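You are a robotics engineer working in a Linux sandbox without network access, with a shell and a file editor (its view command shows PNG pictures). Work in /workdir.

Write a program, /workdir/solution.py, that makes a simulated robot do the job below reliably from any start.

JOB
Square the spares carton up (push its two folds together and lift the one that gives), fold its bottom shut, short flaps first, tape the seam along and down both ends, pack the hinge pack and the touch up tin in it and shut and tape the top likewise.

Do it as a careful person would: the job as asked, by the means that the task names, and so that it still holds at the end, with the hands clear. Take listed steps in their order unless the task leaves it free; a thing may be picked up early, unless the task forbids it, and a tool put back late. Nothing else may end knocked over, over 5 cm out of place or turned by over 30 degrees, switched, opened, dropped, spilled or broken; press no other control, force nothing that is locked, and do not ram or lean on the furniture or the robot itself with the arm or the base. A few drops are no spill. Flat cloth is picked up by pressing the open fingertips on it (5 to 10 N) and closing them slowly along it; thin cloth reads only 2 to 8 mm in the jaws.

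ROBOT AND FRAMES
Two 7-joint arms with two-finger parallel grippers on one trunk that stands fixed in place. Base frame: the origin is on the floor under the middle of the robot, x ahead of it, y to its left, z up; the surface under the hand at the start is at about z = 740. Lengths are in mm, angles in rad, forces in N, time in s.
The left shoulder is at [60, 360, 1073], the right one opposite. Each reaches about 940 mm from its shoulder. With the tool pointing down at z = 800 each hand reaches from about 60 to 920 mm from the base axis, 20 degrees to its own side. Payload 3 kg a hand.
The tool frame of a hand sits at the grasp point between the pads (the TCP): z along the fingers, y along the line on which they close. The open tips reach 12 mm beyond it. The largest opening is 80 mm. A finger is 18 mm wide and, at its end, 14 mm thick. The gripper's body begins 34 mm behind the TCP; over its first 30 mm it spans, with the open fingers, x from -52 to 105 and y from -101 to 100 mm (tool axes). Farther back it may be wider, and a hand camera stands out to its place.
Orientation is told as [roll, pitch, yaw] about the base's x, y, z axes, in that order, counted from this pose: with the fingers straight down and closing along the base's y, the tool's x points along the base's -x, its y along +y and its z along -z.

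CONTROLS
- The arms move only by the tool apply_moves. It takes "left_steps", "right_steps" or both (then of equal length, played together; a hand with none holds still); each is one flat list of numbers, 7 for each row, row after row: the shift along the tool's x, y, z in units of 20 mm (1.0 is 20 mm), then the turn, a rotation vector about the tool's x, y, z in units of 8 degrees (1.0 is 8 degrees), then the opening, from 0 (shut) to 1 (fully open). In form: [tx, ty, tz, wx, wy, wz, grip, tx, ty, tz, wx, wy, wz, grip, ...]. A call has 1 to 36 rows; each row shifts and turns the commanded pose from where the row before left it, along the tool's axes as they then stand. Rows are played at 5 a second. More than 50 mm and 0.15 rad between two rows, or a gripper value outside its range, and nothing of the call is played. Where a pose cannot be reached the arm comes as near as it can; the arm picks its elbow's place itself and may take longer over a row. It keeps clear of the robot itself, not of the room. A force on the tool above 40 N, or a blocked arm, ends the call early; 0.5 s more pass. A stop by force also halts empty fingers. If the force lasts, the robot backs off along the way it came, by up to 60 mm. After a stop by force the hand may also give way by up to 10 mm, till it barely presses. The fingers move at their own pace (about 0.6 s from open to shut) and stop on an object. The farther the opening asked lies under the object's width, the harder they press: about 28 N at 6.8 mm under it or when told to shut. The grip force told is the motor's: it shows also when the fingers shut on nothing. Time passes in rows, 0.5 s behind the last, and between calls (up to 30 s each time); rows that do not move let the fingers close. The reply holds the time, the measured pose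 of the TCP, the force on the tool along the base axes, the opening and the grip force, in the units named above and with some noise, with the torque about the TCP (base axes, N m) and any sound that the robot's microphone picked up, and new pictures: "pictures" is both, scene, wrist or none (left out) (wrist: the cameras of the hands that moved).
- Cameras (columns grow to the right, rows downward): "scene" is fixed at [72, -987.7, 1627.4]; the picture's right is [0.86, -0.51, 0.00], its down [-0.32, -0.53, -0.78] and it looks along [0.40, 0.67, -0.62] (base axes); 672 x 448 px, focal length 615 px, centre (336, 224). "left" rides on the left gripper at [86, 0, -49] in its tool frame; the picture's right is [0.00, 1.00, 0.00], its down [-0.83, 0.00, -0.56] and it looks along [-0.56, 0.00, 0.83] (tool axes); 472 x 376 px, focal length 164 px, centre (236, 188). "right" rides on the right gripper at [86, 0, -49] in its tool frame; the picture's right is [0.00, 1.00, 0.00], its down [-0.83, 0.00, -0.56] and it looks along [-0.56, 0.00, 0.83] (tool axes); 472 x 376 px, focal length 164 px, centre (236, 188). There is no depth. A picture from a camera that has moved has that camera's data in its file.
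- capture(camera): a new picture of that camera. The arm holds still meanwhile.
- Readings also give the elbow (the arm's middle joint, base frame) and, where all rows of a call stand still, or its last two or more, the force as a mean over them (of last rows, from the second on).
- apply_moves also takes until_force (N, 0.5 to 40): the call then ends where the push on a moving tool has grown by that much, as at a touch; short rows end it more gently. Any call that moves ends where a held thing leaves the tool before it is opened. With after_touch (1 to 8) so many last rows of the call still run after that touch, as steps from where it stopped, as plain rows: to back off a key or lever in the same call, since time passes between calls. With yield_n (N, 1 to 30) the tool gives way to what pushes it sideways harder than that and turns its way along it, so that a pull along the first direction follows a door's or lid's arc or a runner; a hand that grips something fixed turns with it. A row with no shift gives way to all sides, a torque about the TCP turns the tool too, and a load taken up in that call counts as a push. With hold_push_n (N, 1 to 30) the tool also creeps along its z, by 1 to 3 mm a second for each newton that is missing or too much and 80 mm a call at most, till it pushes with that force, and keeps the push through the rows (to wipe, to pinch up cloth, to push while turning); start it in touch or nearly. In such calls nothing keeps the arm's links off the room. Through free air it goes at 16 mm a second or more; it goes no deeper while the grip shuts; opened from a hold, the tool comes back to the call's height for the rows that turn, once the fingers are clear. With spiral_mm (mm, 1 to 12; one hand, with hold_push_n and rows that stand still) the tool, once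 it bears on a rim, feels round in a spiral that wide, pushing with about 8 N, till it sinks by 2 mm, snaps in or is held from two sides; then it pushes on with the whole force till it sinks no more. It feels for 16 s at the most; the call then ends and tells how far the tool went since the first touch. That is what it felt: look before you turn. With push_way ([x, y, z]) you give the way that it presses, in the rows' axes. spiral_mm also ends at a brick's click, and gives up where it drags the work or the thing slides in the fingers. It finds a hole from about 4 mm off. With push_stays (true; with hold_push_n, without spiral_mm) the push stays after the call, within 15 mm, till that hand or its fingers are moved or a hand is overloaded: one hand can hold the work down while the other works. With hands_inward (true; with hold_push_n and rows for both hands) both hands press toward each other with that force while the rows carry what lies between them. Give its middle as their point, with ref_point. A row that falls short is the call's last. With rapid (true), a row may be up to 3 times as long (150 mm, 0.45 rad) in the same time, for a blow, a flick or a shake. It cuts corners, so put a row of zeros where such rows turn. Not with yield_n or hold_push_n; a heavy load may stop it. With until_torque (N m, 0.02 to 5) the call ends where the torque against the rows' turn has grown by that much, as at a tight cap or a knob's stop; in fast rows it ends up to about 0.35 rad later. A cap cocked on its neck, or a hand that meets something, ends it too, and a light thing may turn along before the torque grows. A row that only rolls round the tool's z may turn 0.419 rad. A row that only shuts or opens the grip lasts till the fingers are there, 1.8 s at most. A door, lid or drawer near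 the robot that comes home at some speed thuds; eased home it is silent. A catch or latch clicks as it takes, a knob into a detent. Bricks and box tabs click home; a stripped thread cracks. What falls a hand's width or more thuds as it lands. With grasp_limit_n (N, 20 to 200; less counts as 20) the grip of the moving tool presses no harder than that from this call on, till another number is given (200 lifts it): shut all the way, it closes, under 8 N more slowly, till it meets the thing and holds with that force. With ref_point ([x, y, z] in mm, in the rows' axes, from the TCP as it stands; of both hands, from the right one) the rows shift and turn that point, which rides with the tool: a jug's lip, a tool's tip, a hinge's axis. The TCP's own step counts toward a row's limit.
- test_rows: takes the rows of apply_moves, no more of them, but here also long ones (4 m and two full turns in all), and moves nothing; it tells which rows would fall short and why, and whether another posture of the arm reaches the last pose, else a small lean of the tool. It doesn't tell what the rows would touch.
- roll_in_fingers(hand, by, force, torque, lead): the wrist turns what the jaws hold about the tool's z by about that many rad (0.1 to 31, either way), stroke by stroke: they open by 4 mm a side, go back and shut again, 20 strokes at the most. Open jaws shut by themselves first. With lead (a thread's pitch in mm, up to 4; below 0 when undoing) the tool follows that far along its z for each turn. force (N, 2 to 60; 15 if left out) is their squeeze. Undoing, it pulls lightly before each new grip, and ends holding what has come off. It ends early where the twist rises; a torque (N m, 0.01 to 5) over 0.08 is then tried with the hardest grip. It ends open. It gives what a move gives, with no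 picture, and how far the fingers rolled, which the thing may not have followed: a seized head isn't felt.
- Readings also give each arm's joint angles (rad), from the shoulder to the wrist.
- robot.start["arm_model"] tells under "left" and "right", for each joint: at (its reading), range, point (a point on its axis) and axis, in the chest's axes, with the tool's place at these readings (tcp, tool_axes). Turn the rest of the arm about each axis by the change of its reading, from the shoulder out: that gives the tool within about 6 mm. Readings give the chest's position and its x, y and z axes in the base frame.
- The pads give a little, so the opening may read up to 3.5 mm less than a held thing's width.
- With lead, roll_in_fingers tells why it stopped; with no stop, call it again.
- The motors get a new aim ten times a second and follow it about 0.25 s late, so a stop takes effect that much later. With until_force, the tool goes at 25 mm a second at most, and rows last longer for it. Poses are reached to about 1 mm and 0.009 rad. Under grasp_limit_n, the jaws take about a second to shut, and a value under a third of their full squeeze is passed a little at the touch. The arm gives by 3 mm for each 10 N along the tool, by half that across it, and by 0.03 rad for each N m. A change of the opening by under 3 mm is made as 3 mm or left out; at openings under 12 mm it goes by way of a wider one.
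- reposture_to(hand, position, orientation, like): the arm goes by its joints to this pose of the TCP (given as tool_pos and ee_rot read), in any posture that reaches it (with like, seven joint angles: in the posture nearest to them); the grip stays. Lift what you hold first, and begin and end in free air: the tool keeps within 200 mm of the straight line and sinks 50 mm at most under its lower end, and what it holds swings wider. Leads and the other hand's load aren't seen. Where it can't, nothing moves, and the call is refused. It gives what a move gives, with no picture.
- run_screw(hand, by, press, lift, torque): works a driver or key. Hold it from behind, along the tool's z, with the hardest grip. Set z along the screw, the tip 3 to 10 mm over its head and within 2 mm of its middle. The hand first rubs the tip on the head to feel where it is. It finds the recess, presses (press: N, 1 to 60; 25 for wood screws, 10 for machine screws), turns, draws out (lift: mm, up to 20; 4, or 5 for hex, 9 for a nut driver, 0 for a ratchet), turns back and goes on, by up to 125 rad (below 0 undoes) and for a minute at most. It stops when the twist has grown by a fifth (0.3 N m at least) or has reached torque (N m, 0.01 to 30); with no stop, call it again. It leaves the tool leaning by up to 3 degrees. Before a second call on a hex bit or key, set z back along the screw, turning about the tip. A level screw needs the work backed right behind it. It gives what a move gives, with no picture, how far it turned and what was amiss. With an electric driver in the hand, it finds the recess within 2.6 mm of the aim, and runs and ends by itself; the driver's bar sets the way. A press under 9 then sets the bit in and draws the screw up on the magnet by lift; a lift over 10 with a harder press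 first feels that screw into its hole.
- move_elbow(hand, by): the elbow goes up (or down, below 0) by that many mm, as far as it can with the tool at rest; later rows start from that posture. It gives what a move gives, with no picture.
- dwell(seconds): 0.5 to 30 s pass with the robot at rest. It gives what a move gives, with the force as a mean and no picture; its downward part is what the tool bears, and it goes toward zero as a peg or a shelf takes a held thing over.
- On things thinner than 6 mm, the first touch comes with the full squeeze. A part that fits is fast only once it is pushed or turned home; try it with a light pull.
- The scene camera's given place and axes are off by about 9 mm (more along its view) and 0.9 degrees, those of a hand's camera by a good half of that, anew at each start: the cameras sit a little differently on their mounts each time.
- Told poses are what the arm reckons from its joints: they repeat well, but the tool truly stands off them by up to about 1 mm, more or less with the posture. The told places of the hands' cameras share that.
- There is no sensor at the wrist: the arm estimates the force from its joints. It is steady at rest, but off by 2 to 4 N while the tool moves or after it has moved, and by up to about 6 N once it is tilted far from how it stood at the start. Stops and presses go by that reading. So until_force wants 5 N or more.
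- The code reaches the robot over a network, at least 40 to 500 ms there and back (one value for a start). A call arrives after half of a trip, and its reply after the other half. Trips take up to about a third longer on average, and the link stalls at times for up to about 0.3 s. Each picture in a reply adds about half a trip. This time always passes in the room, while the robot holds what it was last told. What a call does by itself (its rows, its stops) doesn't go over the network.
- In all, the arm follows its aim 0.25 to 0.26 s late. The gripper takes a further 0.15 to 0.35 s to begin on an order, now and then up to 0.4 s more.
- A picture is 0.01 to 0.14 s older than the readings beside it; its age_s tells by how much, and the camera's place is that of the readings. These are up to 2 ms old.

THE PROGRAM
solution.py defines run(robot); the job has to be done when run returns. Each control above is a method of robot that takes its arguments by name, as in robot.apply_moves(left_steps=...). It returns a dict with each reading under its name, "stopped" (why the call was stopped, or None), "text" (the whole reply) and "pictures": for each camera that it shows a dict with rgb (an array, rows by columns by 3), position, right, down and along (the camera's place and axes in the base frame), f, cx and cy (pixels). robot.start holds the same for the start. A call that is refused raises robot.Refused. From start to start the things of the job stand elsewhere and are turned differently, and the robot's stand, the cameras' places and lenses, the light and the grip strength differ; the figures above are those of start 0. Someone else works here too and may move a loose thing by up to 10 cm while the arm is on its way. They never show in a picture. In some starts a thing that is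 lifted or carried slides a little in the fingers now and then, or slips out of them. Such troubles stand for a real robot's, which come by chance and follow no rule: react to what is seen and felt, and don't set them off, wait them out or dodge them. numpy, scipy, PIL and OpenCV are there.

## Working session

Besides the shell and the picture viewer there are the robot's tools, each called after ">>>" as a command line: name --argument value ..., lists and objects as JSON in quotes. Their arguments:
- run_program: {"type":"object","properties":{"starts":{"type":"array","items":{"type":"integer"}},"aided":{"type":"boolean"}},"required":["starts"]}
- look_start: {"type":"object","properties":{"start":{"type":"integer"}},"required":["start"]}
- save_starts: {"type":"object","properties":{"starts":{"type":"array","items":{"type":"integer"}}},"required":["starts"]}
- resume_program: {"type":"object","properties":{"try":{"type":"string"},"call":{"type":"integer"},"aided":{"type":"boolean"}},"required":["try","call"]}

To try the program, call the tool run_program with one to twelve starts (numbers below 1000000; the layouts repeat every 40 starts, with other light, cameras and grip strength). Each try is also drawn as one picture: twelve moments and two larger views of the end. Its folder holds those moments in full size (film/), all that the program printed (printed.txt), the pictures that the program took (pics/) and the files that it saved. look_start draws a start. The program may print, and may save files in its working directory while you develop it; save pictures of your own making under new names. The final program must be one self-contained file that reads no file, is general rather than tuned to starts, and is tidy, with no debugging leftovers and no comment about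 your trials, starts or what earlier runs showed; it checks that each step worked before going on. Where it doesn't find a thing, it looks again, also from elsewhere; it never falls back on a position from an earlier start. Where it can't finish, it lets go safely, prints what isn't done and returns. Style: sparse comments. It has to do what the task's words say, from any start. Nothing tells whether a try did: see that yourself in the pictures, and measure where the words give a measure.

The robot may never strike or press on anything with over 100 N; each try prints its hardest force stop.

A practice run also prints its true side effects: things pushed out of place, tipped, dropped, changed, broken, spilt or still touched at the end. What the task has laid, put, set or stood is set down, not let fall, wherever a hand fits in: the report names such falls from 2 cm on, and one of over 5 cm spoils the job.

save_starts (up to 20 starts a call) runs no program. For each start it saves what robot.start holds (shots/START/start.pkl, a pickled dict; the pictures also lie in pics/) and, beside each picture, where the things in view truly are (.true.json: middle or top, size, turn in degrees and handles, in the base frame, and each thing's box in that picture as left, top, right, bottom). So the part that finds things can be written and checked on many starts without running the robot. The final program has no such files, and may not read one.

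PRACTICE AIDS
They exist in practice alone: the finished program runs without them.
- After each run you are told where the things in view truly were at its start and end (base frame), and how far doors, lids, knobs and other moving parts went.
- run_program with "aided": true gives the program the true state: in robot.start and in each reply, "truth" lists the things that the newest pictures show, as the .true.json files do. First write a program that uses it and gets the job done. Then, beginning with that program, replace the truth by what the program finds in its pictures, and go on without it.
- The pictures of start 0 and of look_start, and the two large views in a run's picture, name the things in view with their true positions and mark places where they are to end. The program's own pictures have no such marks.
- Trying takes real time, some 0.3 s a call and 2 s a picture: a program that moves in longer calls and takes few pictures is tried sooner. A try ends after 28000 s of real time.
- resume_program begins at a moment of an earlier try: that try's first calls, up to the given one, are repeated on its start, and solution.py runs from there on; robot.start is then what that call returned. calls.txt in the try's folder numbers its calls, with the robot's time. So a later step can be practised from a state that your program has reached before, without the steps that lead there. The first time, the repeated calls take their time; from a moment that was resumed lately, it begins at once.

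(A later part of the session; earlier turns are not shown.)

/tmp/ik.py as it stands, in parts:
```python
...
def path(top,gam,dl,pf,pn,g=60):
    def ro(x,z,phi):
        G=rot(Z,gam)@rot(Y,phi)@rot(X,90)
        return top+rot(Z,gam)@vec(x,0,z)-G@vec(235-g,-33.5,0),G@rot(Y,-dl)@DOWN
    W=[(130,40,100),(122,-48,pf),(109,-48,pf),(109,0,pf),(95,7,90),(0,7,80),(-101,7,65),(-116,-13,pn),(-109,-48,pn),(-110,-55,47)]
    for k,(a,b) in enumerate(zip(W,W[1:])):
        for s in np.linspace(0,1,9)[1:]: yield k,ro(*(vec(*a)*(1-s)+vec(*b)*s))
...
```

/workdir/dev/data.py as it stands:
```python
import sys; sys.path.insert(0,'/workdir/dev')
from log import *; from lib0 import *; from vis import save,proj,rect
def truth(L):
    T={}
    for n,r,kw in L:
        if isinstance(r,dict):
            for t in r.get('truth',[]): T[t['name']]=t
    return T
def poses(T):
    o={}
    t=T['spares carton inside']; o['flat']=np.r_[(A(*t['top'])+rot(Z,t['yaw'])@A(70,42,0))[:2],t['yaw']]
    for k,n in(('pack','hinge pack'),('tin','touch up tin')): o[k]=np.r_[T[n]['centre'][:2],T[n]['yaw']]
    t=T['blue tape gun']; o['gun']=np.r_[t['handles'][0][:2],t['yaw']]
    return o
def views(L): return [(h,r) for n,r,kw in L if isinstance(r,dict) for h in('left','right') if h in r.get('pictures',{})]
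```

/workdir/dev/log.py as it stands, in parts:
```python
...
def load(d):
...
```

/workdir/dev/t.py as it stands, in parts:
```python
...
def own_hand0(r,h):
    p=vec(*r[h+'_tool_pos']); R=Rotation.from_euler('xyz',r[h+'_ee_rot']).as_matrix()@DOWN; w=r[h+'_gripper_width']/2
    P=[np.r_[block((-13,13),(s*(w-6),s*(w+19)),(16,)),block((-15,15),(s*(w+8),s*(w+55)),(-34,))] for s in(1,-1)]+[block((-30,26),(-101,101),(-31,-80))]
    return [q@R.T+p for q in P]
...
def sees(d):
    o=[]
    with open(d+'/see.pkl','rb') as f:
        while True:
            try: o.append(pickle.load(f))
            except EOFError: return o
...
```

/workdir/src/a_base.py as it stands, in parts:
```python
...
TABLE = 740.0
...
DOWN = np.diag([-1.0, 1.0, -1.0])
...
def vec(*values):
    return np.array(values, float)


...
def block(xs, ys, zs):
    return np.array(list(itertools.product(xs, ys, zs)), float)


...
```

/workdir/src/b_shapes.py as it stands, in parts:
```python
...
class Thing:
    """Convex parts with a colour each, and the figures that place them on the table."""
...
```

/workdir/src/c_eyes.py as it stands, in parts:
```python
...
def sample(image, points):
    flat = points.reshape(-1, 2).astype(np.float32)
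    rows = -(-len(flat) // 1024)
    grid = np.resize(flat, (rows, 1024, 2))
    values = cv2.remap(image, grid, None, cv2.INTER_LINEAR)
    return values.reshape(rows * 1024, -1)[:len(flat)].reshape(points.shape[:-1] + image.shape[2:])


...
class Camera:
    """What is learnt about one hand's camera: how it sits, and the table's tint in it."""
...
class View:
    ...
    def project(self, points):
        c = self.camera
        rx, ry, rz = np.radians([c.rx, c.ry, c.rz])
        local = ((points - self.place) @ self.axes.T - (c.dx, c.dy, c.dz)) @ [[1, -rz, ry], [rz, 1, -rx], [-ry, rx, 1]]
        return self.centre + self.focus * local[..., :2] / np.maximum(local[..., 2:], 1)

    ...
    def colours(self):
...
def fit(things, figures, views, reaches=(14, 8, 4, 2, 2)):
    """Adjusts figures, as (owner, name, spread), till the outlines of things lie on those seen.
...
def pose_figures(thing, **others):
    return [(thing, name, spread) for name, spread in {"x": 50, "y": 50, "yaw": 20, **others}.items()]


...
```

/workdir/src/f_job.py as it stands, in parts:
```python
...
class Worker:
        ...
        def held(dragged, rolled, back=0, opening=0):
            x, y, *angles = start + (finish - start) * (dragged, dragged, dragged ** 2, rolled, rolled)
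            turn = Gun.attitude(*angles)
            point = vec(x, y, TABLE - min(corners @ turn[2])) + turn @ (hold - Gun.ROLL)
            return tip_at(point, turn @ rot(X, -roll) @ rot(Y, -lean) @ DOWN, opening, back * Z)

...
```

View /workdir/v/m.png

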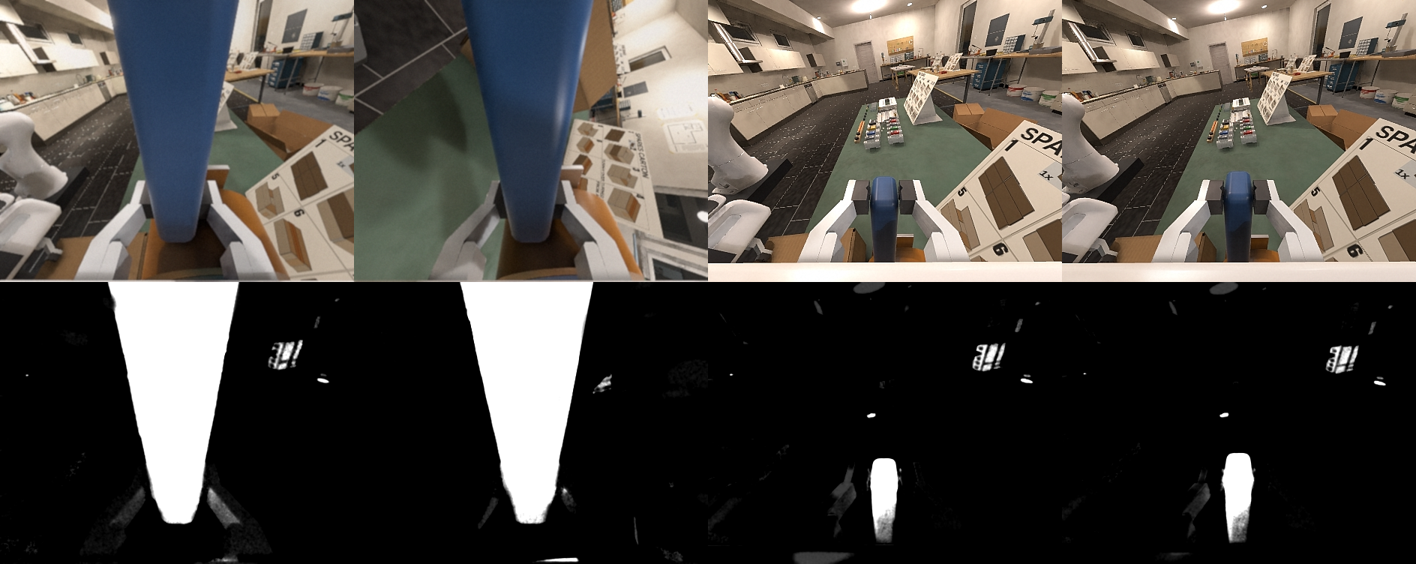

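```bash
cd /workdir; cat > dev/held.py <<'E'
exec(open('/workdir/dev/t.py').read())
import os
def collect():
    D=[]
    for d in sorted(glob.glob('/workdir/runs/06[5-9]*')+glob.glob('/workdir/runs/07*')):
        if not os.path.exists(d+'/see.pkl'): continue
        txt=open(d+'/out.txt').read(); ks=re.findall(r'#(\d+) (?:gun_has_slid|see_grasp).*?in\[([^\]]*)\] p(\S+) d(\S+)',txt)
        if not ks: continue
        L=load(d); S=[s for s in sees(d) if len(s['cams'])==2][-1]; c=Camera(); vars(c).update(S['cams'][1])
        for k,tx,p,dr in ks:
            r=L[int(k)][1]
            if 'right' in r['pictures']: D.append((d[-12:],int(k),vars(c),{k:v for k,v in r.items() if k!='truth'},vec(*tx.split(),p,dr)))
    pickle.dump(D,open('/tmp/held.pkl','wb'))
if not os.path.exists('/tmp/held.pkl'): collect()
D=pickle.load(open('/tmp/held.pkl','rb'))
def mk(cv,r):
    c=Camera(); vars(c).update(cv); view=View(c,r['pictures']['right'],own_hand0(r,'right'))
    point=vec(*r['right_tool_pos']); axes=Rotation.from_euler('xyz',r['right_ee_rot']).as_matrix()@DOWN
    view.place,view.axes=DOWN@axes.T@(view.place-point)+(TABLE+14)*Z,view.axes@axes@DOWN
    return view
if __name__=='__main__':
  for d,k,cv,r,t in D:
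    view=mk(cv,r); res=[]; t0=time.time()
    for x in range(-60,61,10):
      for z in (0,-8):
        h=Thing('handle',[('blue',block((-59,71),(-10.8,10.8),(15,43)))]); h.x=x; h.z=z
        res.append((fit([h],pose_figures(h,z=10),[view])[0],-h.x,-h.y,-h.z,h.yaw))
    b=max(res); print(d,k,'q%.2f'%b[0],t,'err',vec(*b[1:4])-t[:3],'%.1fs'%(time.time()-t0))
E
python3 dev/held.py | cut -c1-110 | awk 'NR%2==1'
```

```text
/065_start10 109 q0.62 [-2. -0. -2. -0.  2.] err [-3.15  2.71  3.04] 0.2s
/065_start10 115 q0.66 [-4. -0. -2. -0.  8.] err [-1.96 -1.23  2.98] 0.2s
/065_start15 99 q0.64 [-2.  0. -1. -0.  1.] err [-1.3  -1.89  6.1 ] 0.2s
/065_start15 162 q0.93 [58.  1. -1. -0. -0.] err [-12.34  -1.77   4.34] 0.2s
/065_start15 226 q0.81 [56. -1.  0. -0. -1.] err [-7.81  0.17  4.91] 0.2s
/065_start15 356 q0.62 [30. -1.  0. -1.  0.] err [1.16 1.41 4.49] 0.2s
/065_start15 389 q0.73 [ 8.  0.  0. -0.  0.] err [-1.58 -1.48  3.46] 0.2s
/065_start15 467 q0.82 [57. -1. -0. -1. -0.] err [-10.87  -0.01   4.91] 0.2s
/065_start21 104 q0.57 [-26.  -0.  -2.   0.   2.] err [-6.54  0.99  9.98] 0.2s
/065_start21 110 q0.70 [-26.   0.  -1.  -0.   2.] err [-4.    0.13  4.81] 0.2s
s/065_start3 133 q0.51 [-24.   1.  -0.  -1.   0.] err [-4.76  0.75  7.35] 0.2s
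s/065_start3 308 q0.93 [56. -0.  7. -0. -1.] err [-9.51 -0.38  3.89] 0.2s
s/065_start3 348 q0.91 [56. -0.  6. -0. -0.] err [-11.03  -0.67   4.52] 0.2s
/065_start30 104 q0.70 [19.  0. -0. -0.  1.] err [-2.48  1.28  1.17] 0.2s
/065_start30 182 q0.93 [59. -0.  0. -0. -1.] err [-13.29   0.83   3.11] 0.2s
/065_start30 222 q0.93 [58. -1. -1. -1.  0.] err [-11.6    0.45   3.06] 0.2s
/065_start30 336 q0.65 [-26.  -0.   7.  -0.  -2.] err [-3.84  1.62  8.54] 0.2s
/065_start30 373 q0.92 [59. -0. -1. -0. -1.] err [-13.41   0.92   3.65] 0.2s
/065_start30 413 q0.91 [57. -1. -1. -1. -0.] err [-10.68   0.99   2.12] 0.2s
/065_start40 104 q0.43 [-25.   1.   3.   0.   8.] err [  2.92 -12.43  -7.52] 0.2s
/066_start12 178 q0.92 [60. -0.  0. -0. -0.] err [-13.75  -0.22   4.45] 0.2s
/066_start12 241 q0.81 [60.  0. -1. -0. -0.] err [-7.45 -0.7   5.04] 0.2s
/066_start28 86 q0.57 [-7. -1.  4. -0.  6.] err [-4.7  -3.34  4.22] 0.2s
/066_start28 104 q0.86 [-15.   0.   3.  -0.   2.] err [-3.62 -1.02  6.27] 0.2s
/066_start32 168 q0.89 [58. -0.  0. -1. -1.] err [-12.95   0.73   3.38] 0.2s
/066_start32 208 q0.79 [58. -0. -1. -1.  0.] err [-12.47  -1.04   3.29] 0.2s
/066_start40 107 q0.61 [ 9.  1.  0. -0. -0.] err [-3.35 -0.78  1.68] 0.2s
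/066_start40 132 q0.89 [60.  1.  1.  0.  0.] err [-9.93 -1.71  0.7 ] 0.2s
/066_start40 176 q0.60 [55. -1. -4. -1.  5.] err [9.6  0.02 0.52] 0.2s
067_start201 132 q0.88 [61. -1. -1. -1. -0.] err [-11.07  -0.6    2.95] 0.2s
067_start201 248 q0.78 [-66.   0.   5.   0. -10.] err [-2.37 -0.4   9.6 ] 0.2s
067_start201 255 q0.81 [-60.   3.  20.  -2.   6.] err [-8.59 -0.85  2.65] 0.2s
067_start201 311 q0.86 [60. -1. -1. -1. -0.] err [-30.01  -0.04   2.17] 0.2s
067_start202 117 q0.87 [59.  0.  0.  0. -1.] err [-14.77   0.66   5.18] 0.2s
067_start202 123 q0.83 [60. -0.  1. -0. -1.] err [-14.14  -0.3    3.55] 0.2s
067_start202 145 q0.84 [61.  0. -0. -0.  0.] err [-13.37   0.87   5.06] 0.2s
067_start202 171 q0.86 [60. -0. -1. -0. -1.] err [-14.2    0.87   4.96] 0.2s
067_start202 177 q0.81 [60. -0. -1. -0. -0.] err [-12.96  -0.13   4.47] 0.2s
067_start202 211 q0.88 [59. -0. -0. -0. -1.] err [-14.7    0.64   4.45] 0.2s
067_start203 88 q0.91 [60. -0.  1. -0. -1.] err [-10.     0.62   1.67] 0.2s
067_start203 128 q0.92 [58. -1.  1. -0. -1.] err [-7.99  1.62  1.29] 0.2s
067_start203 274 q0.90 [58. -0. -0. -0. -1.] err [-8.    0.19  1.94] 0.2s
067_start204 89 q0.92 [60. -1. -1. -0. -1.] err [-12.49   0.57   3.81] 0.2s
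067_start204 132 q0.87 [59. -1. -1. -1. -0.] err [-12.63   0.01   3.15] 0.2s
067_start204 280 q0.86 [59. -1. -0. -1. -0.] err [-14.9   -0.1    3.47] 0.2s
067_start205 103 q0.71 [59.  0. -0.  0. -0.] err [-14.26   1.65   2.09] 0.2s
067_start205 144 q0.87 [58.  0. -1. -0. -0.] err [-13.04   1.67   2.59] 0.2s
067_start205 288 q0.78 [57.  0. -1. -0. -0.] err [-16.94   1.42   2.46] 0.2s
067_start206 91 q0.90 [61. -0. -2. -1.  1.] err [-21.     0.16   1.86] 0.2s
067_start206 134 q0.66 [53. -0. -5. -0.  5.] err [-12.95  -1.37  -1.24] 0.2s
067_start206 294 q0.76 [53. -8. -1. -8. -0.] err [-8.66  1.31  2.52] 0.2s
067_start207 113 q0.88 [58. -0.  0. -1. -1.] err [-12.04  -0.56   3.78] 0.2s
067_start207 157 q0.88 [58.  0.  0. -1. -0.] err [-14.93  -0.8    3.27] 0.2s
067_start207 307 q0.85 [56.  1. -2. -1.  0.] err [-8.53 -2.21  4.63] 0.2s
067_start208 102 q0.92 [59. -0. -1. -0.  0.] err [-11.9    1.71   3.82] 0.2s
067_start208 142 q0.90 [59. -1. -1. -0. -0.] err [-11.34   1.61   3.15] 0.2s
067_start208 288 q0.81 [59. -1. -1. -0. -1.] err [-11.7    1.68   3.46] 0.2s
067_start209 102 q0.93 [58. -0. -2.  0. -1.] err [-12.81   1.34   4.63] 0.2s
067_start209 143 q0.91 [56. -1. -2. -2.  0.] err [-10.61   1.73   3.49] 0.2s
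067_start209 289 q0.87 [55. -1. -3. -1.  0.] err [-5.69  1.67  3.02] 0.2s
067_start211 113 q0.92 [61. -0. -0.  0. -1.] err [-12.15  -0.05   5.27] 0.2s
067_start211 153 q0.92 [61. -1. -0. -1. -1.] err [-13.1   -0.02   4.41] 0.2s
067_start211 297 q0.88 [59. -1. -1. -1. -0.] err [-11.94   0.39   6.25] 0.2s
067_start212 102 q0.86 [60. -0. -1.  0. -1.] err [-12.62  -0.31   5.99] 0.2s
067_start212 142 q0.89 [59. -0. -1. -0. -0.] err [-11.79  -1.04   5.18] 0.2s
067_start212 288 q0.85 [59. -1. -1. -0. -0.] err [-12.04   0.61   5.42] 0.2s
067_start213 103 q0.88 [59.  0. -1. -0. -0.] err [-10.18   0.64   2.93] 0.2s
067_start213 152 q0.86 [58. -0. -0. -1. -0.] err [-11.68   0.23   2.05] 0.2s
067_start213 305 q0.86 [56. -1. -1. -1. -0.] err [-8.18  0.82  2.7 ] 0.2s
```

```bash
cd /workdir && cat > /tmp/h2.py <<'E'
__name__='x'
exec(open('/workdir/dev/held.py').read())
last=None
for d,k,cv,r,t in D:
    c=Camera(); vars(c).update(cv); view=View(c,r['pictures']['right'],[])
    point=vec(*r['right_tool_pos']); axes=Rotation.from_euler('xyz',r['right_ee_rot']).as_matrix()@DOWN
    runs=np.arange(-20,110); fan=np.array([[(run,aside*run,13) for aside in np.linspace(-.2,.2,5)] for run in runs])
    blue=sample(view.colours['blue'],view.project(point+np.array([-fan,fan])@axes.T)).max(2)
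    f,b=runs[np.argmax(np.cumsum(blue-.6,axis=1),axis=1)]
    if d!=last: print('\n'+d,end=' '); last=d
    print(f'[{t[0]:.0f},{t[2]:.0f}]{f}/{b}',end=' ')
E
python3 /tmp/h2.py
```

```text
/065_start10 [-2,-2]5/57 [-2,-1]9/57 [-4,-2]53/54 
/065_start15 [-2,-1]8/59 [-2,-1]5/59 [-2,-1]73/60 [58,-1]17/104 [57,-0]12/103 [56,0]6/104 [57,0]14/104 [30,0]9/91 [12,-0]2/72 [8,0]62/69 [58,-0]12/103 [57,-0]9/104 [57,-0]14/104 
/065_start21 [-26,-2]18/33 [-26,-2]18/33 [-26,-1]91/33 
s/065_start3 [-24,-0]14/37 [-24,-0]-2/35 [-23,0]76/36 [56,7]-2/94 [56,7]-2/93 [56,6]2/92 
/065_start30 [19,-0]15/78 [19,-0]15/78 [17,-1]43/76 [59,0]16/108 [58,-0]-3/108 [58,-1]20/108 [-26,7]13/41 [-26,7]13/41 [-26,7]66/41 [59,-1]19/108 [57,-2]-1/109 [57,-1]23/109 
/065_start40 [-25,3]5/31 [-25,3]5/31 [-25,3]50/29 
/066_start12 [60,0]13/102 [60,0]12/102 [60,-1]9/102 [60,-0]12/102 
/066_start28 [-7,4]-6/53 [-12,4]-4/47 [-15,3]59/47 
/066_start32 [59,-2]11/94 [58,0]16/93 [57,-2]2/93 [58,-1]18/93 
/066_start40 [9,0]16/68 [9,0]17/68 [9,-0]75/66 [60,1]15/101 [56,1]3/101 [55,-4]20/100 
067_start201 [62,-1]15/97 [61,-1]15/96 [62,-1]16/95 [-66,5]51/8 [-59,4]68/14 [-60,20]42/15 [61,-1]17/96 [60,-1]18/95 [60,-1]20/95 
067_start202 [59,0]11/87 [59,0]11/87 [60,1]11/88 [61,-0]8/87 [61,-0]8/87 [61,0]9/88 [60,-1]14/87 [60,-1]14/87 [60,-1]13/88 [59,-0]13/87 [59,-0]13/87 [59,-1]13/88 
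067_start203 [60,1]18/109 [58,1]5/109 [58,1]19/109 [59,-0]19/109 [58,-0]16/109 [58,0]20/109 
067_start204 [60,-1]17/105 [59,-1]-1/105 [59,-1]19/104 [61,-1]15/105 [59,-0]16/105 [58,-0]19/104 
067_start205 [59,-0]16/101 [58,1]0/101 [58,-1]19/101 [59,-1]19/101 [57,-1]24/101 [57,-1]29/101 
067_start206 [61,-2]18/98 [54,-2]10/97 [53,-5]25/97 [61,-1]17/98 [53,-1]20/97 [52,-5]25/97 
067_start207 [58,0]13/102 [57,-0]-4/101 [58,0]19/100 [60,0]10/102 [56,-2]5/101 [56,-1]20/101 
067_start208 [59,-1]17/105 [59,-1]14/105 [59,-1]18/106 [60,-0]15/104 [59,-1]1/105 [59,-1]19/106 
067_start209 [58,-2]19/108 [55,-2]20/108 [56,-2]23/108 [59,-3]19/108 [55,-3]24/108 [56,-3]27/107 
067_start211 [61,-0]8/105 [61,-0]5/105 [61,-0]10/105 [61,-0]7/106 [59,-1]9/105 [60,-0]11/105 
067_start212 [60,-1]10/109 [60,-0]8/109 [59,-1]13/109 [59,-1]11/108 [59,-1]13/109 [59,-1]13/109 
067_start213 [59,-1]18/102 [58,-1]0/101 [58,-0]20/101 [60,-1]16/102 [56,-1]16/102 [56,-0]22/101 
```

```bash
cd /workdir && ls && grep -n "gun_has_slid" -r src && sed -n '/def gun_has_slid/,/^    def /p' src/*.py
```

```text
dev
keep
pics
runs
shots
solution.py
src
start0
v
src/f_job.py:181:    def gun_has_slid(self):
src/f_job.py:195:        self.gun_has_slid()
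src/f_job.py:434:        self.gun_has_slid()
src/f_job.py:492:        if self.gun_has_slid():
    def gun_has_slid(self):
        """The handle's butt shows in the hand's camera only once the gun has slid far forward in the fingers."""
        view, = self.views(right=self.arms.aim["right"])
        point, axes = self.arms.pose("right")
        fan = np.array([[(back, aside * back, 13) for aside in np.linspace(-0.2, 0.2, 5)] for back in range(96)])
        blue = sample(view.colours["blue"], view.project(point + fan @ axes.T)).max(1) > 0.5
        butt = np.argmax(np.cumsum(blue - 0.6))
        if 10 < butt < 88:
            self.gun_grasp[0] = Gun.BUTT + butt
        return 10 < butt < 88

    def put_gun_back(self, gun):
```

```bash
cd /workdir && cat dev/slid.py; cat /tmp/h2.py; cat dev/ed.py; cat dev/build.sh
```

```text
exec(open('/workdir/dev/t.py').read())
for d in sorted(g for a in sys.argv[1:] for g in glob.glob(f'/workdir/runs/{a}*')):
    txt=open(d+'/out.txt').read(); ks=re.findall(r'#(\d+) gun_has_slid.*?in\[(\S+) ',txt)
    if not ks: continue
    L=load(d); cams,_=mkviews(L[:6])
    for k,tx in ks:
        r=L[int(k)][1]
        if 'right' not in r['pictures']: continue
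        v=View(cams['right'],r['pictures']['right'],[]); p=vec(*r['right_tool_pos']); R=Rotation.from_euler('xyz',r['right_ee_rot']).as_matrix()@DOWN
        fan=np.array([[(b,a*b,13) for a in np.linspace(-.2,.2,5)] for b in range(96)]); px=v.project(p+fan@R.T)
        blue=sample(v.colours['blue'],px).max(1)>.5
        old=np.flatnonzero(blue).max(initial=0); new=np.argmax(np.cumsum(blue-.7))
        print(d[-11:],k,'true',int(tx)+59,'old',old,'new',new,''.join('#' if b else '.' for b in blue) if old!=new or not blue[:old].all() else '')
__name__='x'
exec(open('/workdir/dev/held.py').read())
last=None
for d,k,cv,r,t in D:
    c=Camera(); vars(c).update(cv); view=View(c,r['pictures']['right'],[])
    point=vec(*r['right_tool_pos']); axes=Rotation.from_euler('xyz',r['right_ee_rot']).as_matrix()@DOWN
    runs=np.arange(-20,110); fan=np.array([[(run,aside*run,13) for aside in np.linspace(-.2,.2,5)] for run in runs])
    blue=sample(view.colours['blue'],view.project(point+np.array([-fan,fan])@axes.T)).max(2)
    f,b=runs[np.argmax(np.cumsum(blue-.6,axis=1),axis=1)]
    if d!=last: print('\n'+d,end=' '); last=d
    print(f'[{t[0]:.0f},{t[2]:.0f}]{f}/{b}',end=' ')
def ed(path,*pairs):
    path='/workdir/src/'+path; s=open(path).read()
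    for a,b in zip(pairs[::2],pairs[1::2]):
        assert s.count(a)==1,(s.count(a),a)
        s=s.replace(a,b)
    open(path,'w').write(s)
def between(path,a,b,new):
    path='/workdir/src/'+path; s=open(path).read(); i=s.index(a); j=s.index(b,i+1) if b else len(s)
    open(path,'w').write(s[:i]+new+s[j:])
# usage: build.sh [final | run# to replay from]
cd /workdir
cat src/*.py > solution.py
[ "$1" = final ] && exit
src=$( [ -n "$1" ] && ls -d /workdir/runs/$1* )
cat dev/trace.py >> solution.py; echo "_SRC='$src/log.pkl'" >> solution.py; cat dev/rec.py >> solution.py; echo $src
python3 -c "import ast;ast.parse(open('solution.py').read())"
```

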